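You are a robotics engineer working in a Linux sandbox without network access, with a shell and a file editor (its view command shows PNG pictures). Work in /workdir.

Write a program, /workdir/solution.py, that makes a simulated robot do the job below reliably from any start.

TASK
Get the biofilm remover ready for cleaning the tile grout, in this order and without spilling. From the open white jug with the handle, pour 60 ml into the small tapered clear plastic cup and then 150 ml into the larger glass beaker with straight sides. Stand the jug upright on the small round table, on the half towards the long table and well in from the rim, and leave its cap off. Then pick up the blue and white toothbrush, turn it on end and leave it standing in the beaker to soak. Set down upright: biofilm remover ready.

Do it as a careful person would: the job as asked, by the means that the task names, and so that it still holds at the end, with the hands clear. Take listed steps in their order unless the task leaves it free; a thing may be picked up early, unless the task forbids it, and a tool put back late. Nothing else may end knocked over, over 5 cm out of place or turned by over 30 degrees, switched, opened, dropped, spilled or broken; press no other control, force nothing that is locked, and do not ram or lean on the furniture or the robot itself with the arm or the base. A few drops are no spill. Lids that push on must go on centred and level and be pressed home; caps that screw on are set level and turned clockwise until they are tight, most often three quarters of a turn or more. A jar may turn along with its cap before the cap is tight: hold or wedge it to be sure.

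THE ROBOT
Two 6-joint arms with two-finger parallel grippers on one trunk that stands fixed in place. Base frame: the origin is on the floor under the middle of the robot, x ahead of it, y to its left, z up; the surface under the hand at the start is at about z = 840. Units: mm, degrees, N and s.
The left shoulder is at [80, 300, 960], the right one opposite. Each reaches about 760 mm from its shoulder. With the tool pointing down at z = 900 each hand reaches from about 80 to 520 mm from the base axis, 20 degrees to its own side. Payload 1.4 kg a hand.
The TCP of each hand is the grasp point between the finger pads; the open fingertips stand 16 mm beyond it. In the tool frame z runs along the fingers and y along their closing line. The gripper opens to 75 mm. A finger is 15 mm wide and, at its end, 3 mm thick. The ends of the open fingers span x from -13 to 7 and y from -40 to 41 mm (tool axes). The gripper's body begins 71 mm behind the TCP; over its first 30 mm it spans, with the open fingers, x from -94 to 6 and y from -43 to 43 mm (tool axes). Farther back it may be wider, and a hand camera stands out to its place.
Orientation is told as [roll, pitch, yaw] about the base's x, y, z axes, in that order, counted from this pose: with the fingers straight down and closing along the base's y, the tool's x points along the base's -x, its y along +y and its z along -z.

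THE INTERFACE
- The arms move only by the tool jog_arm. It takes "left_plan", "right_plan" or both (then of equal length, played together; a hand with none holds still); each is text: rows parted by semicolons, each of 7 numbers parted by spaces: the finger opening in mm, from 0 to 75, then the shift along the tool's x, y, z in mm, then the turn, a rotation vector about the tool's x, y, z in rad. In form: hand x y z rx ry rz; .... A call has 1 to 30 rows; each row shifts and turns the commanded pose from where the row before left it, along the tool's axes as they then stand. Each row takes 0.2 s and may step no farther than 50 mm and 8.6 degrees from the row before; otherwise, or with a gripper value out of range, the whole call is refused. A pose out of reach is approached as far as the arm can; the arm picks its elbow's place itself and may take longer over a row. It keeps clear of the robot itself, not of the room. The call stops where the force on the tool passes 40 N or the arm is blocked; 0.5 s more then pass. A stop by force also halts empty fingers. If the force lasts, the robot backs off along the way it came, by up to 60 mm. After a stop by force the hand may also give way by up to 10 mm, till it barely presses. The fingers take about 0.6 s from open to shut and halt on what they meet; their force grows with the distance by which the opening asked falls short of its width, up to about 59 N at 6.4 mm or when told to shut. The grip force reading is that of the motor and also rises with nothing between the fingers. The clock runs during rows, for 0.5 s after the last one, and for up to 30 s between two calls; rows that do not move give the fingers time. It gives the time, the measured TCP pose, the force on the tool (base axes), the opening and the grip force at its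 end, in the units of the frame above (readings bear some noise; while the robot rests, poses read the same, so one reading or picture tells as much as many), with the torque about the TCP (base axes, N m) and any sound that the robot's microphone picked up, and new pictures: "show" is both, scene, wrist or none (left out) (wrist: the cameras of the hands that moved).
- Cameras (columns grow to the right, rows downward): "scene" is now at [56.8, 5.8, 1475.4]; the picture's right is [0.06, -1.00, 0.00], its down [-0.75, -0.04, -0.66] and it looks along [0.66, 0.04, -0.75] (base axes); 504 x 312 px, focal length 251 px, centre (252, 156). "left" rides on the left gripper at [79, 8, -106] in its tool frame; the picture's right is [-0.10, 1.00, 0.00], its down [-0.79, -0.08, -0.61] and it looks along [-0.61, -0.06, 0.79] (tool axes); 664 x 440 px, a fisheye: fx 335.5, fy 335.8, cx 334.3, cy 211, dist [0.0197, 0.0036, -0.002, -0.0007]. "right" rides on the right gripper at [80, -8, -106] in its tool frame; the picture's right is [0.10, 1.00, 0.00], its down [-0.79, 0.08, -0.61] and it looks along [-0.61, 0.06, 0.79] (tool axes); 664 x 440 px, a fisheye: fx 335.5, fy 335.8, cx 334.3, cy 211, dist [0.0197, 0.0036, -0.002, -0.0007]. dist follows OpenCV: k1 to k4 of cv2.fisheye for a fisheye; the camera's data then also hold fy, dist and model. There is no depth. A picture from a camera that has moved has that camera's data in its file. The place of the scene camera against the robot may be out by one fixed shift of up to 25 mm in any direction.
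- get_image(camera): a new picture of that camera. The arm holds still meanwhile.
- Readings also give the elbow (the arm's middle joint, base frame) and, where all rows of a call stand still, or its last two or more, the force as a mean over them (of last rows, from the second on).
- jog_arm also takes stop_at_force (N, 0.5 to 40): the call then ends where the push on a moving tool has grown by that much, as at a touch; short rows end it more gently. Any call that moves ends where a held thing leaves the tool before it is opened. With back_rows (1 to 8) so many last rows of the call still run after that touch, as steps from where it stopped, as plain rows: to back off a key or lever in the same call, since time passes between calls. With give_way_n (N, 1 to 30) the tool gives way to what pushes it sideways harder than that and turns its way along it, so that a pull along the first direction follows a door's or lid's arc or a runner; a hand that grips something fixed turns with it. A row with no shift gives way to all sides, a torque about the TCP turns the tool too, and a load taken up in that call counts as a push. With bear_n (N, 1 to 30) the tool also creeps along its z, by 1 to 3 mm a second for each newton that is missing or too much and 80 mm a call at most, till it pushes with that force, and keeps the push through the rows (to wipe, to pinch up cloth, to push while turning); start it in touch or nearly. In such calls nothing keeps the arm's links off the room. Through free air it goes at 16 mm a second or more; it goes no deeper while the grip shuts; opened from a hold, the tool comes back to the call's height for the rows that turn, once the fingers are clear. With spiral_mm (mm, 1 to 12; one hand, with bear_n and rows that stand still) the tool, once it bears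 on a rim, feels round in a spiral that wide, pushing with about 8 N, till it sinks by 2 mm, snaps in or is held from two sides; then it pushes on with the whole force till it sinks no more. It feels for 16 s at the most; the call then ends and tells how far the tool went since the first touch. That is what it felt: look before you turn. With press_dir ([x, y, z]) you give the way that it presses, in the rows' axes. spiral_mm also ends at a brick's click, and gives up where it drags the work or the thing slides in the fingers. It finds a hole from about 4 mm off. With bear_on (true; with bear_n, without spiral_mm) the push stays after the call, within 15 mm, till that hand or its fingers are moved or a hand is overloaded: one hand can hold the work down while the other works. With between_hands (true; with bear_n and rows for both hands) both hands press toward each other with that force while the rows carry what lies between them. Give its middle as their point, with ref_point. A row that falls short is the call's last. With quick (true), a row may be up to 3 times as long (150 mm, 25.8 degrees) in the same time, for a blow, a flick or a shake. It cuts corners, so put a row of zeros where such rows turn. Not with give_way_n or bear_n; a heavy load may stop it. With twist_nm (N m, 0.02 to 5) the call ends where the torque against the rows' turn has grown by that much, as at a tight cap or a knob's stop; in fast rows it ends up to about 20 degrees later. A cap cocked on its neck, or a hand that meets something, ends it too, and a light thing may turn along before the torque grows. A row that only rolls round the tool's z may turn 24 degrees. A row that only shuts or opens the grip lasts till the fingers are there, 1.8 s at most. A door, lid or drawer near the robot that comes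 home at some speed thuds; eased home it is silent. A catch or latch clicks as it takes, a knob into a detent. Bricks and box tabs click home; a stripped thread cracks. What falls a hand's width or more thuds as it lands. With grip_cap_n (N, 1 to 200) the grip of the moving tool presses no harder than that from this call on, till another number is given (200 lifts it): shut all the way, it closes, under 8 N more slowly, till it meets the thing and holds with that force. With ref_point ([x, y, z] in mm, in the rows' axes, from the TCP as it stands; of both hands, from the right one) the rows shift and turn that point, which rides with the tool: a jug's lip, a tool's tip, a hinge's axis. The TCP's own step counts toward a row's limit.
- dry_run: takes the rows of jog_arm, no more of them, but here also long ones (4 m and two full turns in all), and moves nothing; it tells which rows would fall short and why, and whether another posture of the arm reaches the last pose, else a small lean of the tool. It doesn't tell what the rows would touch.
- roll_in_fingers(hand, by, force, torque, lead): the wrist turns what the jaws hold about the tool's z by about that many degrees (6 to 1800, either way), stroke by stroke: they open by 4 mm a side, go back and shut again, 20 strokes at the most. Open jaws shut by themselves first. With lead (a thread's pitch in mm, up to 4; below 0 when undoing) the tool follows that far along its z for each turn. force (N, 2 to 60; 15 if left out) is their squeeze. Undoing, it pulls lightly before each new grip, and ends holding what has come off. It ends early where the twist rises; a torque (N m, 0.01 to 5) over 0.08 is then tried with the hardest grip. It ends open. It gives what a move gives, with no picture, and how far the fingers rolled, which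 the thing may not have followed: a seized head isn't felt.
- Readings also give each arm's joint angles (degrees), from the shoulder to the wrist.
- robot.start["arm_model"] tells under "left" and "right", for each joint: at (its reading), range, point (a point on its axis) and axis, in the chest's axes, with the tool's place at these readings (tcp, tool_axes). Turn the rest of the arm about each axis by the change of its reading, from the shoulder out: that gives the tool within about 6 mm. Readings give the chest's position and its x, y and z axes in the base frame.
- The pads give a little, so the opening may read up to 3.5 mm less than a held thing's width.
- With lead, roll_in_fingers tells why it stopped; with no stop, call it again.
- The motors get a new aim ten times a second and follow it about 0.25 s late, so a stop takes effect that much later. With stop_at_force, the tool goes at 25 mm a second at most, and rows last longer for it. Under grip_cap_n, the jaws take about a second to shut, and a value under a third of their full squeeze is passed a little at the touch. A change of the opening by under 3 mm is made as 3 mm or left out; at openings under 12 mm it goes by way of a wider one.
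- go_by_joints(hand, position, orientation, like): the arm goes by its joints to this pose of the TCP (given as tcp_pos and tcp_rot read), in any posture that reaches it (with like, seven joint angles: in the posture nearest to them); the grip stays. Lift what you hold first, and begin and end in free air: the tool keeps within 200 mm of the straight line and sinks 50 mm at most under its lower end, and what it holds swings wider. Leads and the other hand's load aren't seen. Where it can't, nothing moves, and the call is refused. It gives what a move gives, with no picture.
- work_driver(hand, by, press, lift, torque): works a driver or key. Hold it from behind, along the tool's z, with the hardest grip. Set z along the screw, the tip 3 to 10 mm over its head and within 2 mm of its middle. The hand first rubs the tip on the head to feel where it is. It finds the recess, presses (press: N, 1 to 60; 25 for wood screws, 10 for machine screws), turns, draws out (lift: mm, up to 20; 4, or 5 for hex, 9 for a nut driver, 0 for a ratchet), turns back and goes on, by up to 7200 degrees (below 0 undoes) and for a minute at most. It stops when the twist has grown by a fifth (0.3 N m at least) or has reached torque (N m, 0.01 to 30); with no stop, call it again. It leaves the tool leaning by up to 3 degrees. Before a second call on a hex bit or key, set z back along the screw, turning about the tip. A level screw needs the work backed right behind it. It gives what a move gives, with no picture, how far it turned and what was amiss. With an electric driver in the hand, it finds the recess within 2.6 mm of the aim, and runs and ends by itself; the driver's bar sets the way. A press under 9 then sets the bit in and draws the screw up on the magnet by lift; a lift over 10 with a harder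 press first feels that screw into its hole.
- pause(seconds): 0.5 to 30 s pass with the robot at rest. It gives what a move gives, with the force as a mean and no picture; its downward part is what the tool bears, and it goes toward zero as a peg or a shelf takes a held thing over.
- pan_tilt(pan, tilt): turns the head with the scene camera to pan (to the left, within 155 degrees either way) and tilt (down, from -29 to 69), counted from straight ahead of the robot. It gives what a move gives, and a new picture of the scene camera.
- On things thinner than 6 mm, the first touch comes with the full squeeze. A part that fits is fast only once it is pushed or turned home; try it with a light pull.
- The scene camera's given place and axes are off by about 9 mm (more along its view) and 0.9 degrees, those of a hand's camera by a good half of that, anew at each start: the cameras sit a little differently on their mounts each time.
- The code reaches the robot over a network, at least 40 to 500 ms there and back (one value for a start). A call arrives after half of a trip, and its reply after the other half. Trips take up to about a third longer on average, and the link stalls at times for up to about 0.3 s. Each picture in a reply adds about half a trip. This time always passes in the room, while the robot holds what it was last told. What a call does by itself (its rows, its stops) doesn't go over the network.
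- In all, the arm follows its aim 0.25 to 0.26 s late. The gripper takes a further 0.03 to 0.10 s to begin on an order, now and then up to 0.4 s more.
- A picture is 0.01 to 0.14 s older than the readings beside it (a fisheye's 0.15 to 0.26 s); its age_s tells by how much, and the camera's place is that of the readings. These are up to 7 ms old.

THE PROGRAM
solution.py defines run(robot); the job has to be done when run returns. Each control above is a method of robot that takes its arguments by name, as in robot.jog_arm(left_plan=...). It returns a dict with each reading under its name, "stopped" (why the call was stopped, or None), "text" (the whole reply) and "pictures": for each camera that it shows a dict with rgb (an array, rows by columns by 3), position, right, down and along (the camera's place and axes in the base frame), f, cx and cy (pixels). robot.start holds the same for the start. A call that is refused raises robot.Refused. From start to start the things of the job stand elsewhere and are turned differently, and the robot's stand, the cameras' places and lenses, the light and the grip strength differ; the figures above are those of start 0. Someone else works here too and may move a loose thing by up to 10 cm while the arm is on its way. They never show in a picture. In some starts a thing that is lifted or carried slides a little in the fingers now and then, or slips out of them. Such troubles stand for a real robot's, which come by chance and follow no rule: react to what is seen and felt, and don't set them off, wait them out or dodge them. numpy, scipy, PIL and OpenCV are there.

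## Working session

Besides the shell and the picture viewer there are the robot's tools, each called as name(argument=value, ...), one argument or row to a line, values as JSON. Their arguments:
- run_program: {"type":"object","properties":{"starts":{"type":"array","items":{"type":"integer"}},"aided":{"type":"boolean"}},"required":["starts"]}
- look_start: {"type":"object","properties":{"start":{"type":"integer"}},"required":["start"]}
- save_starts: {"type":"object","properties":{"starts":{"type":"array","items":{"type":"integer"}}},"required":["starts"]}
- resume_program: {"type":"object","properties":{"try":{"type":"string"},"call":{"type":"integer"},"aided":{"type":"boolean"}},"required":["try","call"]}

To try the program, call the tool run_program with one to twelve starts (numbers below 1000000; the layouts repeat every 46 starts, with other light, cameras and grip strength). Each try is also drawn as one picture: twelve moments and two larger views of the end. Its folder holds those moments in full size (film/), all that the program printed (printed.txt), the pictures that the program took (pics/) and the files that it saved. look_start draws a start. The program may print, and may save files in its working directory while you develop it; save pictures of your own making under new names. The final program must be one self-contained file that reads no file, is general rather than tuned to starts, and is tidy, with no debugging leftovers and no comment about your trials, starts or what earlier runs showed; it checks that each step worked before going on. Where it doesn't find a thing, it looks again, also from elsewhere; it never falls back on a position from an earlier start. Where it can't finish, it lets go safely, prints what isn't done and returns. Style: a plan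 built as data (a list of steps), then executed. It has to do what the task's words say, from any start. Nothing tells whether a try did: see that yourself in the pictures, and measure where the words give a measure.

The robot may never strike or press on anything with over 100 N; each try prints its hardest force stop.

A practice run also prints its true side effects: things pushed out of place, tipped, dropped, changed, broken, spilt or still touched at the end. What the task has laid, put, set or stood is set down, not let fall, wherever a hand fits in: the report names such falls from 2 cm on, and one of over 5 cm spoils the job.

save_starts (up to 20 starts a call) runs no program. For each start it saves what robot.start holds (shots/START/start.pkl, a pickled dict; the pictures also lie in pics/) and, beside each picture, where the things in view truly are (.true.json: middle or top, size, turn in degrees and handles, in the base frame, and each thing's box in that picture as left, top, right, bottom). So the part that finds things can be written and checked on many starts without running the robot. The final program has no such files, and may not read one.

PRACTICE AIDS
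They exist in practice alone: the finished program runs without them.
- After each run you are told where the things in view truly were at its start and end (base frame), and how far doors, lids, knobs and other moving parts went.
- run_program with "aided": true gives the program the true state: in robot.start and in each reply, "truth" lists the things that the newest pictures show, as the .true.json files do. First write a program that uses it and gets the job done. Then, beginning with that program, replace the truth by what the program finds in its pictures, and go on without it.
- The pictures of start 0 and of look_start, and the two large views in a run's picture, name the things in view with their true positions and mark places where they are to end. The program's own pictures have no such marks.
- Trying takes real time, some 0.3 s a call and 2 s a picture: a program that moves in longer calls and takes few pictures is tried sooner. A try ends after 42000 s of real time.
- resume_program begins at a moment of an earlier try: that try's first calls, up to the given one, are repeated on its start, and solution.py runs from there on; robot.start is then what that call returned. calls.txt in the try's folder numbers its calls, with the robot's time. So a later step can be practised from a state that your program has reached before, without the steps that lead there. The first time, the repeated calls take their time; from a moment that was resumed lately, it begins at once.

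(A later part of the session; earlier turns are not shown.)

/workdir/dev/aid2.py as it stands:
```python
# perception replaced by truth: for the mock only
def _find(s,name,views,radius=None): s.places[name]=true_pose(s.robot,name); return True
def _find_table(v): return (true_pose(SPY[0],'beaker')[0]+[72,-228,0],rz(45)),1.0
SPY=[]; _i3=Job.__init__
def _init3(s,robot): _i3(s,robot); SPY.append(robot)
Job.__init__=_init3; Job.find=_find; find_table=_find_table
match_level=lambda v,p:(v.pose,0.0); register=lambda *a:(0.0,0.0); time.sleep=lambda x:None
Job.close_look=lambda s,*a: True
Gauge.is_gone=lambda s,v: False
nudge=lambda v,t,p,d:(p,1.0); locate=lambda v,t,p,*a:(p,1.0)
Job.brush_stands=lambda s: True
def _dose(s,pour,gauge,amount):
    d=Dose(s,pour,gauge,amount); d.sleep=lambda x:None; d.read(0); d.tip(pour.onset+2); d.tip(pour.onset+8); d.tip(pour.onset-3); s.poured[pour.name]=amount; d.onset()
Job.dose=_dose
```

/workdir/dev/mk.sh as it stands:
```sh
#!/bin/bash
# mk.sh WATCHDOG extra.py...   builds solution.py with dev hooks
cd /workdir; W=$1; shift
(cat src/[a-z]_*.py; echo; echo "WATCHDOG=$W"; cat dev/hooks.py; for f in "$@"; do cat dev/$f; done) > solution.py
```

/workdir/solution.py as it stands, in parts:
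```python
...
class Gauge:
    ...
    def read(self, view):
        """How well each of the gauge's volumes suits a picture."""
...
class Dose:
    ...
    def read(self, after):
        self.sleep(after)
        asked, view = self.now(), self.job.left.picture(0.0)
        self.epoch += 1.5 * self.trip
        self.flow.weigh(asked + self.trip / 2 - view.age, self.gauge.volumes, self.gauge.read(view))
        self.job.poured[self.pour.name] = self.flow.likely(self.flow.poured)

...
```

```bash
cd /workdir; dev/mk.sh 3000 aid2.py log1.py; cp solution.py /tmp/sol_mock.py; (timeout 550 python3 dev/mock2.py 0 4 9 34 2>&1 | tail -12 | cut -c1-200) ; cat src/c_vis.py
```

```text
0  | 19 18 25 39 51 59 65 69 69 80 80 80 h78 | 78 75 90 117 120 96 70 53 54 69 82 81 72 54 28 28 28 28 28 28 h234 OK Biof
4  | 20 18 22 32 78 81 84 80 80 h89 | 78 75 91 120 131 99 77 60 55 61 67 66 60 47 27 27 27 27 27 27 h234 OK Biof
9  | 20 19 35 59 74 82 89 98 90 90 90 h81 | 89 85 108 148 161 142 120 96 77 73 82 89 88 80 64 40 25 25 25 25 25 25 h235 OK Biof
34  | 71 72 52 60 75 95 119 160 213 296 331 211 149 104 55 30 30 30 30 30 30 h374 OK Biof


# ---------------------------------------------------------------- pictures

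PLANK, PLANK_SKEW = 72.6, 18.6


def blur(image, sigma):
    return cv2.GaussianBlur(image, (0, 0), sigma)


def unit(vectors):
    return vectors / (np.linalg.norm(vectors, axis=-1, keepdims=True) + 1e-9)


def lookup(image, uv):
    """Image values at pixel positions of any shape; zero outside the picture."""
    flat = uv.reshape(-1, 2).astype(np.float32)
    rows = np.zeros(((len(flat) // 1024 + 1) * 1024, 2), np.float32)
    rows[:len(flat)] = flat
    values = cv2.remap(image, rows.reshape(-1, 1024, 2), None, cv2.INTER_LINEAR)
    return values.reshape(len(rows), -1)[:len(flat)].reshape(uv.shape[:-1] + image.shape[2:])


class View:
    """A picture with its camera. `pose` starts as the robot reports it and can be corrected from what is seen."""

    def __init__(self, picture):
        self.rgb = np.asarray(picture['rgb'], np.float32)
        axes = np.array([picture['right'], picture['down'], picture['along']], float).T
        self.pose = np.array(picture['position'], float), Rotation.from_matrix(axes).as_matrix()
        self.pivot = self.pose[0]
        self.focal = np.array([picture['f'], picture.get('fy', picture['f'])])
        self.centre = np.array([picture['cx'], picture['cy']]) - 0.5
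        self.lens = picture.get('dist') if picture.get('model') == 'fisheye' else None
        self.age = picture.get('age_s', 0.0)
        self.open = np.ones(self.rgb.shape[:2], np.float32)
        self.fields = {}

    def bend(self, angle):
        k, square = self.lens, angle * angle
        return angle * (1 + square * (k[0] + square * (k[1] + square * (k[2] + square * k[3]))))

    def pixels(self, local):
        """Pixel positions of points given in the camera's frame."""
        if self.lens is None:
            scale = 1 / np.maximum(local[..., 2:], 1.0)
        else:
            off = np.hypot(local[..., :1], local[..., 1:2]) + 1e-6
            scale = self.bend(np.minimum(np.arctan2(off, local[..., 2:]), 1.5)) / off
        return self.centre + self.focal * scale * local[..., :2]

    def project(self, points):
        return self.pixels((points - self.pose[0]) @ self.pose[1])

    def rays(self, uv):
        """Directions, in the camera's frame, of pixel positions."""
        flat = (uv - self.centre) / self.focal
        off = np.linalg.norm(flat, axis=-1, keepdims=True) + 1e-9
        angle = np.arctan(off) if self.lens is None else off
        for _ in range(0 if self.lens is None else 3):
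            angle = angle * off / self.bend(angle)
        return np.concatenate([flat / off * np.sin(angle), np.cos(angle)], -1)

    def ground(self, uv, height=0.0):
        """Where the rays through pixels meet a level plane; very far away for those that do not."""
        rays = self.rays(uv) @ self.pose[1].T
        return self.pose[0] + rays * (self.pose[0][2] - TABLE - height) / np.maximum(-rays[..., 2:], 1e-3)

    def field(self, name):
        if name not in self.fields:
            self.fields[name] = getattr(self, 'make_' + name)().astype(np.float32)
        return self.fields[name]

    def make_smooth(self):
        return blur(self.rgb, 0.7)

    def make_red(self):
        r, g, _ = cv2.split(self.field('smooth'))
        return np.clip(((r - g) / (r + g + 12) - 0.12) / 0.16, 0, 1)

    def make_blue(self):
        r, g, b = cv2.split(blur(self.rgb, 0.6))
        return np.clip((b - np.maximum(r, g)) / (b + r + 12) / 0.14, 0, 1)

    def make_yellow(self):
        r, g, b = cv2.split(blur(self.rgb, 0.6))
        return np.clip(((g - b) / (g + b + 12) - 0.22) / 0.15, 0, 1) * (r > g)

    def make_green(self):
        r, g, b = cv2.split(blur(self.rgb, 0.6))
        return np.clip(((g - np.maximum(r, b)) / (g + r + 12) - 0.04) / 0.08, 0, 1)

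    def make_pale(self):
        r, g, b = cv2.split(blur(self.rgb, 0.6))
        high, low = np.maximum(np.maximum(r, g), b), np.minimum(np.minimum(r, g), b)
        return np.clip((0.24 - (high - low) / (high + low + 12)) / 0.12, 0, 1) * np.clip(high / 25 - 1, 0, 1)

    def make_light(self):
        return np.log(self.rgb + 14)

    def make_edges(self):
        """Edge strength against the surroundings, with its direction as a doubled angle."""
        smooth = blur(self.field('light'), 0.7)
        gx, gy = (cv2.Scharr(smooth, -1, *order) / 32 for order in ((1, 0), (0, 1)))
        xx, yy, xy = ((a * b).mean(2) for a, b in ((gx, gx), (gy, gy), (gx, gy)))
        level = np.maximum(blur(xx + yy, 2.0) * 1.5, xx + yy) + 0.014 ** 2
        return np.dstack([xx - yy, 2 * xy]) / level[..., None] * self.open[..., None]

    def edges(self, sigma):
        if sigma not in self.fields:
            self.fields[sigma] = blur(self.field('edges'), sigma) * math.hypot(1.2, sigma) / 1.2
        return self.fields[sigma]

    def cover(self, hand, opening):
        """Blinds the parts of a hand's picture that show its own gripper."""
        side = 1 if hand == 'left' else -1
        axes = np.array([[-0.10 * side, 1.0, 0.0], [-0.79, -0.08 * side, -0.61], [-0.61, -0.06 * side, 0.79]]).T
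        inner = opening / 2 - 2
        parts = [block((-94, 10), (-66, 66), (-72, -66), 12)]
        parts += [np.array([[x, way * (inner + y), z] for x, y, z in
                            ((9, 0, 18), (-15, 0, 18), (9, 7, 18), (9, 0, -70), (9, 30, -70), (-94, 0, -70),
                             (-94, 30, -70))]) for way in (-1, 1)]
        for part in parts:
            self.blind(self.pixels((part - CAMERA_ON_TOOL[hand]) @ axes))

    def blind(self, uv):
        hull = cv2.convexHull(uv.astype(np.int32))
        cv2.fillConvexPoly(self.open, hull, 0.0)
        cv2.polylines(self.open, [hull], True, 0.0, 5)
        self.fields = {}


def refine(score, start, spread, rounds=8, count=160):
    """Climbs to the nearest peak of a score that takes many parameter sets at once."""
    random = np.random.default_rng(0)
    middle, shape = np.array(start, float), np.diag(np.square(np.array(spread, float)))
    for _ in range(rounds):
        tries = middle + random.standard_normal((count, len(middle))) @ np.linalg.cholesky(shape).T
        best = tries[np.argsort(-score(tries))[:count // 8]]
        shape = 0.25 * shape + 0.75 * (best - middle).T @ (best - middle) / len(best)
        middle = best.mean(0)
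    return middle, float(score(middle[None])[0])


def plank_marks(view):
    """Pixels on the dark gaps between red planks, and pixels a little further along each gap."""
    smooth = blur(view.field('light')[..., 0], 1.1)
    xx, yy, xy = (cv2.Sobel(smooth, -1, *order) / 4 for order in ((2, 0), (0, 2), (1, 1)))
    depth = (xx + yy) / 2 + np.hypot((xx - yy) / 2, xy)
    v, u = np.nonzero((depth > 0.018) & (view.open > 0))
    angle = 0.5 * np.arctan2(2 * xy[v, u], xx[v, u] - yy[v, u])
    uv, across = np.c_[u, v].astype(float), np.c_[np.cos(angle), np.sin(angle)]
    before, here, after = (lookup(depth, uv + k * across) for k in (-1, 0, 1))
    sides = [lookup(view.field('red'), uv + k * across) for k in (-5, 5)]
    keep = (here > before) & (here >= after) & (np.minimum(*sides) > 0.8)
    uv += across * np.clip(0.5 * (before - after) / (before - 2 * here + after - 1e-9), -1, 1)[:, None]
    return uv[keep], (uv + 2 * across[:, ::-1] * [1, -1])[keep]


def plank_heading(view, table):
    """Azimuth of the small table's planks, from a camera whose pose is about right."""
    points = view.ground(plank_marks(view)[0])
    points = points[inside(table, points) > 10][:, :2]
    azimuths = bearing(table[1][:, 0]) + PLANK_SKEW + np.arange(-25, 25, 0.2)
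    across = points @ np.array([np.sin(np.radians(azimuths)), -np.cos(np.radians(azimuths))])
    strength = [np.abs(np.exp(2j * np.pi * across / (PLANK * k)).sum(0)) for k in np.arange(0.94, 1.07, 0.01)]
    return float(azimuths[np.max(strength, axis=0).argmax()])


def plank_poses(view, table, doubt):
    """Poses of a camera under which the planks lie flat, evenly spaced and along their heading, and how well they do.

    `doubt` is how far, in degrees, the camera's pose may be out.
    """
    marks = [view.rays(uv) @ view.pose[1].T for uv in plank_marks(view)]
    eye, high = view.pose[0], view.pose[0][2] - TABLE
    along, across = (table[1] @ rz(PLANK_SKEW)).T[:2]
    spots = [ray * high / np.maximum(-ray[:, 2:], 1e-3) for ray in marks]
    keep = ((marks[0][:, 2] < -0.17) & (inside(table, eye + spots[0]) > -40)
            & (np.abs(unit(spots[1] - spots[0]) @ along) > 0.92))
    rays = marks[0][keep]
    if len(rays) < 60:
        return []
    rays = rays[np.linspace(0, len(rays) - 1, min(len(rays), 240)).astype(int)]
    limits = np.array([doubt, doubt, doubt, 3.0 + doubt])

    def phases(sets):
        turned = np.einsum('nij,mj->nmi', turn(sets[:, :3]), rays)
        return (turned @ across) * (high + sets[:, 3:4]) / np.maximum(-turned[..., 2], 0.05) * 2 * np.pi / PLANK

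    def score(sets):
        return np.abs(np.exp(1j * phases(sets)).mean(1)) - 0.01 * np.square(sets / limits).sum(1)

    def polish(guess):
        reach = high / -(rays @ turn(guess[:3]).T)[:, 2]
        pixel = np.maximum(reach / view.focal[0] * np.hypot(1, reach / high * np.abs(rays @ across)), 0.5)

        def misses(p):
            return np.angle(np.exp(1j * (phases(p[None])[0] - p[4]))) * PLANK / (2 * np.pi) / pixel

        def softened(p, scale):
            miss = misses(p) / scale
            return np.r_[scale * np.sign(miss) * np.sqrt(np.log1p(miss ** 2)), 1.5 * p[:4] / limits]

        fit = np.r_[guess, np.angle(np.exp(1j * phases(guess[None])).mean())]
        for scale in (2.0, 1.0):
            fit = least_squares(softened, fit, args=(scale,), max_nfev=25).x
        good = np.abs(misses(fit)) < 1.5
        lines = np.round((phases(fit[None])[0] - fit[4])[good] / (2 * np.pi))
        return fit[:4], good.mean() * (np.sum(np.unique(lines, return_counts=True)[1] >= 8) >= 3)

    sets = np.random.default_rng(0).standard_normal((2500, 4)) * limits
    scores, found = score(sets), []
    for _ in range(4):
        best = sets[np.argmax(scores)]
        scores[np.linalg.norm((sets - best) / limits, axis=1) < 0.7] = -9
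        fit, flat = polish(refine(score, best, limits / 3, 6, 80)[0])
        if flat > 0.5 and np.linalg.norm(fit / limits) < 4.5 and all(np.linalg.norm(fit - old) > 1.5 for old, _ in found):
            found.append((fit, flat))
    return [((np.r_[(view.pivot + turn(fit[:3]) @ (eye - view.pivot))[:2], eye[2] + fit[3]], turn(fit[:3]) @ view.pose[1]),
             flat) for fit, flat in sorted(found, key=lambda one: -one[1])]
```

```bash
cd /workdir; cat src/d_things.py src/d_x_gauge.py
```

```text
# ---------------------------------------------------------------- the things and how they look

def tube(path, radius, step=7.0):
    """Samples (point, direction, radius) along a line of points."""
    path, samples = np.array(path, float), []
    for a, b in zip(path, path[1:]):
        count = max(1, round(np.linalg.norm(b - a) / step))
        samples += [np.r_[a + (b - a) * (k + 0.5) / count, unit(b - a), radius] for k in range(count)]
    return np.array(samples)


def loop(points, step=7.0):
    """Samples (point, direction) round a closed line."""
    return tube(np.vstack([points, points[:1]]), 0.0, step)[:, :6]


def flanks(samples, eye):
    """The two edges that a tube shows to an eye, as samples and their outward normals."""
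    normals = unit(np.cross(samples[:, 3:6], samples[:, :3] - eye))
    normals = np.vstack([normals, -normals])
    samples = np.vstack([samples, samples])
    return np.hstack([samples[:, :3] + normals * samples[:, 6:], samples[:, 3:6]]), normals


def cone_sides(eye, x, low, high, step=7.0):
    """The two side edges of an upright round thing between two (radius, z)."""
    off = eye[:2] - [x, 0]
    slope = (high[0] - low[0]) / (high[1] - low[1])
    spread = math.degrees(math.acos(np.clip((low[0] + slope * (eye[2] - low[1])) / np.linalg.norm(off), -1, 1)))
    ways = [towards(bearing(off) + side * spread) for side in (-1, 1)]
    return np.vstack([tube([r * way + [x, 0, z] for r, z in (low, high)], 0.0, step) for way in ways])[:, :6]


def facing(samples, eye):
    """Those samples of an anticlockwise level loop that are on the near side."""
    return samples[np.sum(np.cross(samples[:, 3:6], UP) * (eye - samples[:, :3]), axis=1) > 0]


def silhouette(parts, eye, step=9.0):
    """Samples (point, direction) along the outer edge that convex parts, together, show to an eye."""
    ahead = parts[0].mean(0) - eye
    aside = unit(np.cross(UP, ahead))
    axes = np.array([aside, np.cross(unit(ahead), aside), unit(ahead)]).T

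    def flat(points):
        local = (points - eye) @ axes
        return (local[:, :2] / np.maximum(local[:, 2:], 5.0) * np.linalg.norm(ahead)).astype(np.float32)

    hulls = [part[cv2.convexHull(flat(part), returnPoints=False)[:, 0]] for part in parts]
    hulls, samples = [np.vstack([hull, hull[:1]]) for hull in hulls], []
    for hull in hulls:
        run = np.r_[0, np.cumsum(np.linalg.norm(np.diff(flat(hull), axis=0), axis=1))]
        before, after = (np.array([np.interp(np.arange(1, run[-1] - 1, step) + off, run, axis) for axis in hull.T]).T
                         for off in (-0.5, 0.5))
        points, free = (before + after) / 2, np.ones(len(before), bool)
        for corners in (flat(other) for other in hulls if other is not hull):
            sides, offs = unit(np.diff(corners, axis=0)), flat(points)[:, None] - corners[:-1]
            free &= np.any(sides[:, 0] * offs[..., 1] - sides[:, 1] * offs[..., 0] < -0.3, axis=1)
        samples.append(np.c_[points, unit(after - before)][free])
    return np.vstack(samples)


class Thing:
    """A shape: its edges and colour marks as an eye sees them, and the posts (x, radius, height) that bound it."""
    round, coloured, posts, sure, weight, step = True, False, (), 0.3, 1.0, 7.0

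    def outline(self, eye):
        return np.zeros((0, 6))

    def marks(self, eye):
        return []


class Vessel(Thing):
    """A clear round vessel; its rim and foot both show all round."""
    sure, step = 0.2, 4.0

    def __init__(self, foot, rim, height, wall, floor):
        self.foot, self.radius, self.height, self.wall, self.floor = foot, rim, height, wall, floor
        self.rim, self.base = loop(ring(rim, height, count=32)), loop(ring(foot, 1.0, count=20))
        self.posts = [(0, rim + 1.5, height)]

    def outline(self, eye):
        sides = cone_sides(eye, 0, (self.foot, 2), (self.radius - 0.8, self.height - 2), 4.5)
        return np.vstack([self.rim, self.base, sides])

    def marks(self, eye):
        return [('red', np.vstack([ring(self.foot / 2, 0, count=4), [[0, 0, self.height / 3]]]), -0.15)]

    def inner(self, z):
        return self.foot + (self.radius - 0.8 - self.foot) * z / self.height - self.wall

    def volume(self, z):
        low, high = self.inner(self.floor), self.inner(z)
        return np.pi * (z - self.floor) * (low * low + low * high + high * high) / 3000


class Pail(Thing):
    posts, sure, step = [(0, 116, 190)], 0.42, 12.0
    lid, base = loop(ring(106, 188.5, count=48), 14), loop(ring(89, 1, count=40), 14)
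    bands = np.vstack([loop(ring(radius, z, count=48), 14) for radius, z in ((106, 156), (102, 137))])

    def outline(self, eye):
        top = self.lid if eye[2] > 210 else facing(self.lid, eye)
        return np.vstack([top, facing(self.bands, eye), facing(self.base, eye),
                          cone_sides(eye, 0, (90, 4), (99, 128), 10)])

    def marks(self, eye):
        return [('pale', np.vstack([ring(90, 182), ring(80, 110), ring(75, 15)]), 0.3)]

    def room(self, points):
        """Least distance from the tapering pail of points in its frame."""
        radius = np.interp(points[:, 2], [0, 125, 150], [90, 100, 108])
        return np.min(np.maximum(np.hypot(points[:, 0], points[:, 1]) - radius, points[:, 2] - 190))


class Cap(Thing):
    posts, sure, weight = [(0, 22, 22)], 0.35, 0.5

    def marks(self, eye):
        return [('yellow', np.vstack([ring(17, 21), ring(8, 21)]), 0.7), ('yellow', ring(32, 16), -0.7)]


class Jug(Thing):
    round, posts, sure, step = False, [(-34, 37, 190), (0, 34, 190), (34, 37, 196)], 0.55, 12.0
    mouth = loop(ring(NECK_RADIUS - 1.5, NECK[2], NECK[0], 20))
    label = loop(np.array([(-54, 31.2, 31), (54, 31.2, 31), (54, 31.2, 73), (-54, 31.2, 73)]), 12)
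    solid = np.vstack([rounded(6, z)[::2] for z in (12, 70, 135)] + [ring(9, 182, NECK[0], 6)])

    def __init__(self):
        profile = ((6.3, 0), (1.8, 1.8), (0, 6.3), (0, 132.5), (0.8, 137.3), (3.1, 141.6), (6.7, 144.7), (11, 146.4))
        body = np.vstack([rounded(inset, z, 32) for inset, z in profile] + [ring(21.6, 166.7, NECK[0], 24)])
        neck = np.vstack([ring(NECK_RADIUS, z, NECK[0], 32) for z in (164, NECK[2])])
        joint = np.vstack([ring(radius, side * y) for radius, y in ((7.1, 8.6), (4.6, 10.6)) for side in (-1, 1)])
        handle = [(-54.3, 0, 140), (-53.3, 0, 175), (-44.7, 0, 183.4), (-5, 0, 183.4), (10, 0, 165)]
        self.parts = [body, neck] + [np.vstack([joint[:, [0, 2, 1]] + end for end in ends])
                                     for ends in zip(handle, handle[1:])]

    def outline(self, eye):
        parts = [silhouette(self.parts, eye)]
        if eye[2] - NECK[2] > 0.12 * np.linalg.norm(eye):
            parts.append(self.mouth)
        if eye[1] - 32 > 0.25 * np.linalg.norm(eye):
            parts.append(self.label)
        return np.vstack(parts)

    def marks(self, eye):
        side = 32 * np.sign(eye[1])
        label = [('green', block((-45, 45), (side, side), (38, 64), 30), 0.1 * np.sign(side))]
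        return [('red', self.solid, -0.5), ('pale', self.solid, 0.25)] + label * int(abs(eye[1]) > 32 + 0.3 * abs(eye[0]))


def along_brush(start, end, height):
    return block((start, end), (0, 0), (height, height), 4)[::4]


class Brush(Thing):
    """The toothbrush's frame lies on the table under its middle, with x towards the head."""
    round, coloured, posts, sure, weight = False, True, [(x, 11, 17) for x in range(-85, 86, 17)], 1.15, 0.35
    shaft = np.vstack([tube([(-88, 0, 4.5), (-10, 0, 4.5)], 6.3), tube([(10, 0, 3.5), (60, 0, 3.5)], 3.8)])

    def outline(self, eye):
        return flanks(self.shaft, eye)[0]

    def marks(self, eye):
        white = np.vstack([along_brush(-92, -76, 7), along_brush(3, 19, 7)])
        return [('blue', along_brush(-71, -2, 7), 1.2), ('blue', white, -0.6), ('red', along_brush(25, 90, 7), -0.3),
                ('blue', block((-60, -10), (-17, 17), (2, 2), 40), -0.8)]


class HeldBrush(Thing):
    """The toothbrush as it hangs from the fingers, which hide the middle of its blue grip."""
    round, coloured, sure = False, True, 0.9
    shaft = np.vstack([tube([(a, 0, r), (b, 0, r)], r, 5.0) for a, b, r in ((-22, -2, 5.0), (2, 28, 3.8), (28, 66, 2.9))])

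    def outline(self, eye):
        return flanks(self.shaft, eye)[0]

    def marks(self, eye):
        aside = 13 * unit(np.cross([1, 0, 0], eye))
        return [('blue', along_brush(-22, -3, 4.5), 0.7), ('blue', along_brush(-68, -55, 4.5), 0.3),
                ('blue', along_brush(3, 22, 3.5), -0.6), ('red', along_brush(30, 90, 3), -0.3),
                ('blue', np.vstack([along_brush(-22, -3, 4.5) + side * aside for side in (-1, 1)]), -0.5)]


class Glimpse(Thing):
    """As much of a thing as a picture would show, were the thing at a pose; `share` is how much that is."""

    def __init__(self, view, thing, pose):
        eye = place(invert(pose), view.pose[0])
        outline = thing.outline(eye)
        shown = lookup(view.open, view.project(place(pose, outline[:, :3]))) > 0.9
        self.shown, self.share = outline[shown], shown.mean()
        self.colours = thing.marks(eye) if thing.coloured else []

    def outline(self, eye):
        return self.shown

    def marks(self, eye):
        return self.colours


THINGS = {'pail': Pail(), 'jug': Jug(), 'brush': Brush(), 'cap': Cap(),
          'beaker': Vessel(34.5, 35.5, 95.0, 1.5, 2.0), 'cup': Vessel(22.0, 29.5, 68.0, 0.8, 1.5)}


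def posts_of(name, pose):
    return [(*place(pose, [x, 0, 0])[:2], radius, height) for x, radius, height in THINGS[name].posts]


# ---------------------------------------------------------------- finding things

def likeness(view, thing, positions, rotations, sigma, alike=False):
    """How well a picture shows a thing in each of many poses; `alike` if the poses differ only a little."""
    eyes = np.einsum('nji,nj->ni', rotations, view.pose[0] - positions)
    sides = np.zeros(len(eyes)) if alike else np.round(np.arctan2(eyes[:, 1], eyes[:, 0]) * 5)
    origins, axes = (positions - view.pose[0]) @ view.pose[1], rotations.transpose(0, 2, 1) @ view.pose[1]
    origins, axes, scores = origins.astype(np.float32), axes.astype(np.float32), np.zeros(len(eyes))
    for side in np.unique(sides):
        chosen = np.nonzero(sides == side)[0]
        eye = np.median(eyes[chosen], axis=0)
        outline, marks = thing.outline(eye).astype(np.float32), thing.marks(eye)
        for part in np.array_split(chosen, len(chosen) // 3000 + 1):
            if len(outline):
                points = origins[part, None] + outline[:, :3] @ axes[part]
                uv = view.pixels(points)
                way = unit(view.pixels(points + outline[:, 3:] @ axes[part]) - uv)
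                edges = lookup(view.edges(sigma), uv)
                scores[part] += np.mean(edges[..., 0] * (way[..., 1] ** 2 - way[..., 0] ** 2)
                                        - edges[..., 1] * 2 * way[..., 0] * way[..., 1], axis=1)
            for colour, points, weight in marks:
                uv = view.pixels(origins[part, None] + points.astype(np.float32) @ axes[part])
                scores[part] += weight * np.mean(lookup(view.field(colour), uv) * lookup(view.open, uv), axis=1)
    return scores


def standing(sets):
    """Poses on the table from rows of x, y and heading."""
    return np.c_[sets[:, :2], np.full(len(sets), TABLE)], turn(sets[:, 2:3] * UP)


def sharpness(view, position, step):
    """The blur of the edges, in pixels, that suits a search in steps of so many mm."""
    pixels = 0.45 * step * view.focal[0] / np.linalg.norm(position - view.pose[0])
    return min((1.0, 1.5, 2.2, 3.2, 4.5), key=lambda sigma: abs(sigma - pixels))


def search(views, thing, spots, headings, step):
    """The pose on the table, from among spots and headings, that the pictures show best, and its score."""
    middle = on_table(spots.mean(0))

    def score(sets, step, alike=False):
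        total = 0.0
        for view in views:
            if thing.round:
                off = view.pose[0][:2] - sets[:, :2]
                sets = np.c_[sets[:, :2], np.degrees(np.arctan2(off[:, 1], off[:, 0]))]
            total = total + likeness(view, thing, *standing(sets), sharpness(view, middle, step), alike)
        return total / len(views)

    sets = np.vstack([np.c_[spots[:, :2], np.full(len(spots), heading)] for heading in headings])
    scores, found = score(sets, step), []
    for _ in range(5):
        best = sets[np.argmax(scores)]
        scores[(np.hypot(*(sets - best)[:, :2].T) < 2.5 * step) & (np.abs(wrap(sets[:, 2] - best[2])) < 35)] = -9
        best = refine(lambda s: score(s, step, True), best, (step / 2, step / 2, 6), 3, 80)[0]
        found.append(refine(lambda s: score(s, 0, True), best, (step / 4, step / 4, 3), 5, 80))
    best, value = max(found, key=lambda one: one[1])
    return (on_table(best), rz(best[2])), value


def locate(views, thing, pose, point, doubt, lean):
    """The pose near a given one that the pictures show best, and its score.

    A point of the thing may be off by `doubt` along the thing's axes, and the thing turned about it by `lean`.
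    """
    spread = np.r_[np.broadcast_to(doubt, 3), np.broadcast_to(lean, 3)]
    glimpses = [Glimpse(view, thing, pose) for view in views]
    if min(len(glimpse.shown) for glimpse in glimpses) < 12:
        return pose, 0.0

    def poses(sets):
        turns = turn(sets[:, 3:])
        return place(pose, point + sets[:, :3] - turns @ point), pose[1] @ turns

    def score(sets, step):
        fits = [likeness(view, glimpse, *poses(sets), sharpness(view, place(pose, point), step), True)
                for view, glimpse in zip(views, glimpses)]
        return np.mean(fits, axis=0) - 0.006 * np.square(sets / spread).sum(1)

    step, found = spread[:3].max() / 2, []
    sets = np.random.default_rng(0).standard_normal((2500, 6)) * spread * [1.3, 1.3, 1.3, 0.7, 0.7, 0.7]
    scores = score(sets, step)
    for _ in range(5):
        best = sets[np.argmax(scores)]
        scores[np.linalg.norm((sets - best)[:, :3], axis=1) < 1.5 * step] = -9
        best = refine(lambda s: score(s, step), best, spread / 2.5, 4, 120)[0]
        found.append(refine(lambda s: score(s, 0), best, spread / 6, 7, 120))
    best = max(found, key=lambda one: one[1])[0]
    glimpses = [Glimpse(view, thing, [part[0] for part in poses(best[None])]) for view in views]
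    best, value = refine(lambda s: score(s, 0), best, spread / 10, 6, 120)
    return tuple(part[0] for part in poses(best[None])), value


def nudge(view, thing, pose, doubt):
    """The pose on the table, a few mm from a given one, that a picture shows best, and its score."""
    def score(sets, step):
        far = np.square((sets[:, :2] - pose[0][:2]) / doubt).sum(1)
        return likeness(view, thing, *standing(sets), sharpness(view, pose[0], step), True) - 0.006 * far

    best = np.r_[pose[0][:2], heading_of(pose)]
    for step, spread in ((doubt, doubt), (0, doubt / 3)):
        best, value = refine(lambda s: score(s, step), best, (spread, spread, 0.01 if thing.round else spread / 2), 4, 96)
    return (on_table(best), rz(best[2])), value


def fuse(sightings, doubt):
    """The shift that agrees best with sightings (shift, line of sight, doubt across it, doubt along it)."""
    weight, total = np.eye(3) / doubt ** 2, np.zeros(3)
    for shift, sight, across, along in sightings:
        deep = np.outer(unit(sight), unit(sight))
        one = (np.eye(3) - deep) / across ** 2 + deep / along ** 2
        weight, total = weight + one, total + one @ shift
    return np.linalg.solve(weight, total)


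def in_sight(view, name, places):
    """The share of a thing that lies in a picture and is not hidden by the jug or the pail."""
    points = place(places[name], [(x, 0, k * high) for x, _, high in THINGS[name].posts for k in (0.05, 0.5, 0.95)])
    solid = [post for other in {'jug', 'pail'} & set(places) - {name} for post in posts_of(other, places[other])]
    rays = view.pose[0] + (points - view.pose[0])[:, None] * np.linspace(0, 0.92, 40)[:, None]
    return np.mean((lookup(view.open, view.project(points)) > 0.5) & ~within(rays, solid).any(1))


def match(view, places, sets, spread):
    """The camera's pose with which its picture fits the known things best, and the score of the fit.

    The search starts from rows of a turn about the camera's pivot and a shift, each of about `spread`.
    """
    names, spread = [name for name in places if in_sight(view, name, places) > 0.3], np.array(spread) + 1e-3

    def score(sets, step):
        total, back = -0.02 * np.square(sets / spread).sum(1), turn(-sets[:, :3])
        for name in names:
            position, rot = places[name]
            positions = view.pivot + np.einsum('nij,nj->ni', back, position - view.pivot - sets[:, 3:])
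            total += THINGS[name].weight * likeness(view, THINGS[name], positions, back @ rot,
                                                    sharpness(view, position, step), True)
        return total

    best = sets[np.argmax(score(sets, 8))]
    for step, share in ((8, 0.4), (4, 0.2)):
        best, value = refine(lambda s: score(s, step), best, share * spread, 4, 96)
    return (view.pivot + turn(best[:3]) @ (view.pose[0] - view.pivot) + best[3:], turn(best[:3]) @ view.pose[1]), value


def match_level(view, places):
    """Like match, for a camera that is only out along the table."""
    shifts = block((-40, 40), (-40, 40), (0, 0), 5)[::2]
    return match(view, places, np.c_[0 * shifts, shifts], (0, 0, 0, 15, 15, 0))


def register(view, table, places):
    """Sets a camera's pose right by the planks and the known things; returns how well each of the two then fits."""
    start, levelled = view.pose, plank_poses(view, table, 3.5)
    swings = block((-9, 9), (-9, 9), (0, 0), 0.9)[::2] @ np.array([start[1][:, 0], UP, UP])
    pose, value = match(view, places, np.c_[swings, 0 * swings], (3.5, 3.5, 3.5, 10, 10, 7))
    fits = [(start, 0.0, 0.0)]
    if value > 0.7:
        view.pose = pose
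        fits.append((pose, 0.0, value))
        levelled += plank_poses(view, table, 1.5)
    for view.pose, flat in levelled:
        pose, value = match_level(view, places)
        fits.append((pose if value > 0.6 else view.pose, flat, value))
    view.pose, flat, value = max(fits, key=lambda fit: 0.7 * fit[1] ** 2 + max(fit[2], 0.6))
    return flat, value


def find_table(view):
    """The small table's pose from the scene camera: a red oval that runs into the long table at one end."""
    red = blur(view.field('red'), 1.5)
    rim = ring(1.0, 0.0, count=48) * np.r_[OVAL, 0]
    free = rim[rim[:, 0] < 0.4 * OVAL[0]]
    outward = unit(free / np.r_[OVAL, 1] ** 2)
    beyond = block((LONG_TABLE_EDGE + 100, LONG_TABLE_EDGE + 400), (0, 500), (0, 0), 150)

    def score(sets, band):
        positions, rotations = standing(sets)
        eyes = np.einsum('nji,nj->ni', rotations, view.pose[0] - positions)
        edge = free - 22 * UP * (np.sum((eyes[:, None] - free) * outward, axis=2, keepdims=True) > 0)

        def redness(points):
            return lookup(red, view.project(positions[:, None] + points @ rotations.transpose(0, 2, 1))).mean(1)

        return (redness(edge - band * outward) - redness(edge + band * outward)
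                + 0.3 * redness(0.6 * rim) + 0.3 * redness(beyond))

    sets = block((350, 1100), (-700, 500), (0, 0), 35)[::2]
    sets = np.vstack([sets + [0, 0, heading] for heading in range(0, 360, 20)])
    best = refine(lambda s: score(s, 25), sets[np.argmax(score(sets, 35))], (25, 25, 12))[0]
    heading = plank_heading(view, (on_table(best), rz(best[2]))) - PLANK_SKEW
    view.pose = next((pose for pose, _ in plank_poses(view, (on_table(best), rz(heading)), 1.2)), view.pose)
    for band, reach in ((30, 90), (16, 40), (8, 20)):
        sets = block((-reach, reach), (-reach, reach), (0, 0), band / 5)[::2] + [best[0], best[1], heading]
        scores = score(sets, band)
        best = sets[scores > scores.max() - 0.02].mean(0)
    return (on_table(best), rz(heading)), scores.max()


# ---------------------------------------------------------------- watching a vessel fill

class Gauge:
    """Watches a vessel from a resting camera. Against the red table, liquid looks greyer than the empty vessel.

    The far wall loses a share of its redness, and a little besides, where it is seen through the liquid's surface;
    likewise where it is seen through the liquid's side. DOUBT is for these four and for a change all over.
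    """
    DOUBT, PATCHES = np.array([0.1, 0.01, 0.22, 0.03, 0.015]), 40

    def __init__(self, view, vessel, pose):
        self.vessel, self.pose, self.eye = vessel, pose, place(invert(pose), view.pose[0])
        near = np.array([towards(bearing(self.eye) + aside) for aside in np.linspace(-70, 70, 41)])
        high = np.arange(3.0, 25.0)[:, None, None]
        self.foot = place(pose, vessel.inner(high) * near + high * UP)
        self.floor = place(pose, np.vstack([ring(k / 10 * vessel.inner(0), vessel.floor, count=4 * k) for k in range(1, 9)]))
        self.stood = self.redness(view, self.foot)

    @staticmethod
    def redness(view, points):
        light = np.log(lookup(view.field('smooth'), view.project(points)) + 4)
        return light[..., 0] - light[..., 1:].mean(-1)

    def is_gone(self, view):
        """Whether the bare table shows where the vessel stood."""
        return np.percentile((self.redness(view, self.foot) - self.stood).mean(0), 75) > 0.12

    def zero(self, views, before, most):
        """Takes in pictures of the vessel while it holds `before` ml, to read up to `most` ml afterwards."""
        vessel, self.before = self.vessel, before
        levels = np.arange(vessel.floor, vessel.height, 0.5)
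        levels = levels[vessel.volume(levels) < most]
        self.volumes, high = vessel.volume(levels), np.arange(vessel.floor + 3, levels[-1] + 4, 0.75)[:, None, None]
        asides = np.degrees(np.arcsin(np.linspace(-0.85, 0.85, 35)))
        wall = vessel.inner(high) * np.array([towards(bearing(self.eye) + 180 + aside) for aside in asides]) + high * UP
        back = (self.eye - wall) / np.linalg.norm((self.eye - wall)[..., :2], axis=-1, keepdims=True)
        entry = wall[..., 2] - 2 * np.sum((wall * back)[..., :2], axis=-1) * back[..., 2]
        self.wall = place(self.pose, wall)
        self.empty, self.dry = (np.mean([self.redness(view, part) for view in views], 0) for part in (self.wall, self.floor))
        wet, deep = (np.clip((levels[:, None] - z.ravel()) / 3 + 0.5, 0, 1) for z in (wall[..., 2], entry))
        fresh, red = 1 - wet[np.searchsorted(self.volumes, before)], blur(self.empty, 1.0).ravel()
        terms = [zone * fresh * shade for zone in (wet - deep, deep) for shade in (red, 1.0)] + [np.ones_like(wet)]
        self.terms = np.stack(terms, 1).astype(np.float32)
        self.gram = self.terms @ self.terms.transpose(0, 2, 1) / red.size

    def read(self, view):
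        """How well each of the gauge's volumes suits a picture."""
        loss = np.maximum(median_filter(self.empty - self.redness(view, self.wall), (1, 7)), -0.03).ravel()
        floor, scatter = self.redness(view, self.floor).mean(), 0.04 ** 2
        grey = min(floor, 0.04)
        usual = np.array([0.88, -0.88 * grey, 0.6, 0.01 - 0.6 * grey, 0.0])
        for _ in range(2):
            hold = scatter / self.PATCHES / self.DOUBT ** 2
            moments = self.terms @ loss / loss.size + hold * usual
            shares = np.linalg.solve(self.gram + np.diag(hold), moments[..., None])[..., 0]
            misfit = np.mean(loss ** 2) + hold @ usual ** 2 - np.sum(shares * moments, axis=1)
            scatter = misfit.min() + 0.012 ** 2
        fit = np.exp(-self.PATCHES / 2 * (misfit - misfit.min()) / scatter)
        fit = 0.01 + gaussian_filter1d(fit, 2.0) + 0.5 * gaussian_filter1d(fit, 10.0)
        if self.before:
            return fit
        chance = 0.98 - 0.96 * np.exp(-self.volumes / 1.5)
        wet = self.dry.mean() - floor - np.median(loss[-len(loss) // 5:]) > 0.045
        return fit * (chance if wet else 1 - chance)


class Flow:
    """What has run into a vessel: many guesses at the tilt where the jug begins to pour and at how freely it runs.

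    The stream grows about with the square of the liquid that stands above the lip.
    """
    COUNT = 5000

    def __init__(self, onset, ml_a_degree, poured, when, tilt):
        noise = np.random.default_rng(0).standard_normal((4, self.COUNT))
        self.onset, self.ml_a_degree = onset + 3.0 * noise[0], ml_a_degree * np.exp(0.12 * noise[1])
        self.freeness, self.lag = 0.00114 * np.exp(0.35 * noise[2]), 0.25 * np.exp(0.4 * noise[3])
        self.poured, self.belief = np.full(self.COUNT, poured), np.zeros(self.COUNT)
        self.time, self.tilts = when, [(when, tilt)]

    @property
    def tilt(self):
        return self.tilts[-1][1]

    def tipped(self, when, tilt):
        """Notes a move of the jug by the time at which its call ended."""
        self.tilts += [(when - 0.5, self.tilt), (when - 0.2, tilt)]

    def likely(self, values, share=0.5):
        """The value that a share of the guesses, weighed by the readings, lies below."""
        order = np.argsort(values)
        weights = np.cumsum(np.exp(self.belief[order] - self.belief.max()))
        return float(values[order[np.searchsorted(weights, share * weights[-1])]])

    def stream(self, tilt, poured):
        return self.freeness * np.maximum(self.ml_a_degree * (tilt - self.onset) - poured, 0) ** 2

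    def volumes(self, when):
        poured, span = self.poured, np.maximum(when - self.time, 0) / 16
        for step in range(16):
            tilt = np.interp(self.time + (step + 0.5) * span - self.lag, *zip(*self.tilts))
            stream = self.stream(tilt, poured)
            poured = poured + span * stream / (1 + span * np.sqrt(self.freeness * stream))
        return poured

    def forecast(self, when):
        """The volume and the last stream, were the jug tipped back at a time."""
        poured = self.volumes(when + self.lag)
        return self.likely(poured), self.likely(self.stream(self.tilt, poured))

    def tilt_for(self, stream, when):
        """The tilt that gives about so many ml a second, and by no likely guess much more than twice that."""
        poured = self.volumes(when)
        return min(self.likely(self.onset + (poured + np.sqrt(times * stream / self.freeness)) / self.ml_a_degree, share)
                   for times, share in ((1.0, 0.4), (2.0, 0.06)))

    def weigh(self, when, volumes, fit):
        """Takes in a reading of the gauge; older ones fade."""
        self.poured, self.time = self.volumes(when), when
        self.belief = 0.85 * self.belief + np.log(np.interp(self.poured, volumes, fit))
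```

```bash
cd /workdir; (timeout 560 python3 dev/mock2.py 2 3 7 13 18 2>&1 | sed -E 's/\|.*h[0-9]+//' | cut -c1-200 > /tmp/m1.txt &) ; timeout 560 python3 dev/mock2.py 27 30 33 39 43 2>&1 | sed -E 's/\|.*h[0-9]+//' | cut -c1-200; sleep 10; cat /tmp/m1.txt
```

```text
27   OK Biof
30   OK Biof
33   OK Biof
39   OK Biof
43   OK Biof
2   OK Biof
3   OK Biof
7   OK Biof
13   OK Biof
18   OK Biof
```

```bash
cd /workdir; rm -rf bak/src_ctx14a; cp -r src bak/src_ctx14a; dev/mk.sh 11000 log1.py; python3 -c "import ast;ast.parse(open('solution.py').read())"; tail -3 solution.py
```

```text
        out+=' true %.1f lip ahead/aside/z %s'%(math.degrees(math.acos(t[1][2,2])),d@rz(s.pour.heading+s.pour.side))
    return out
_wrap('tip',_tip,Dose)
```

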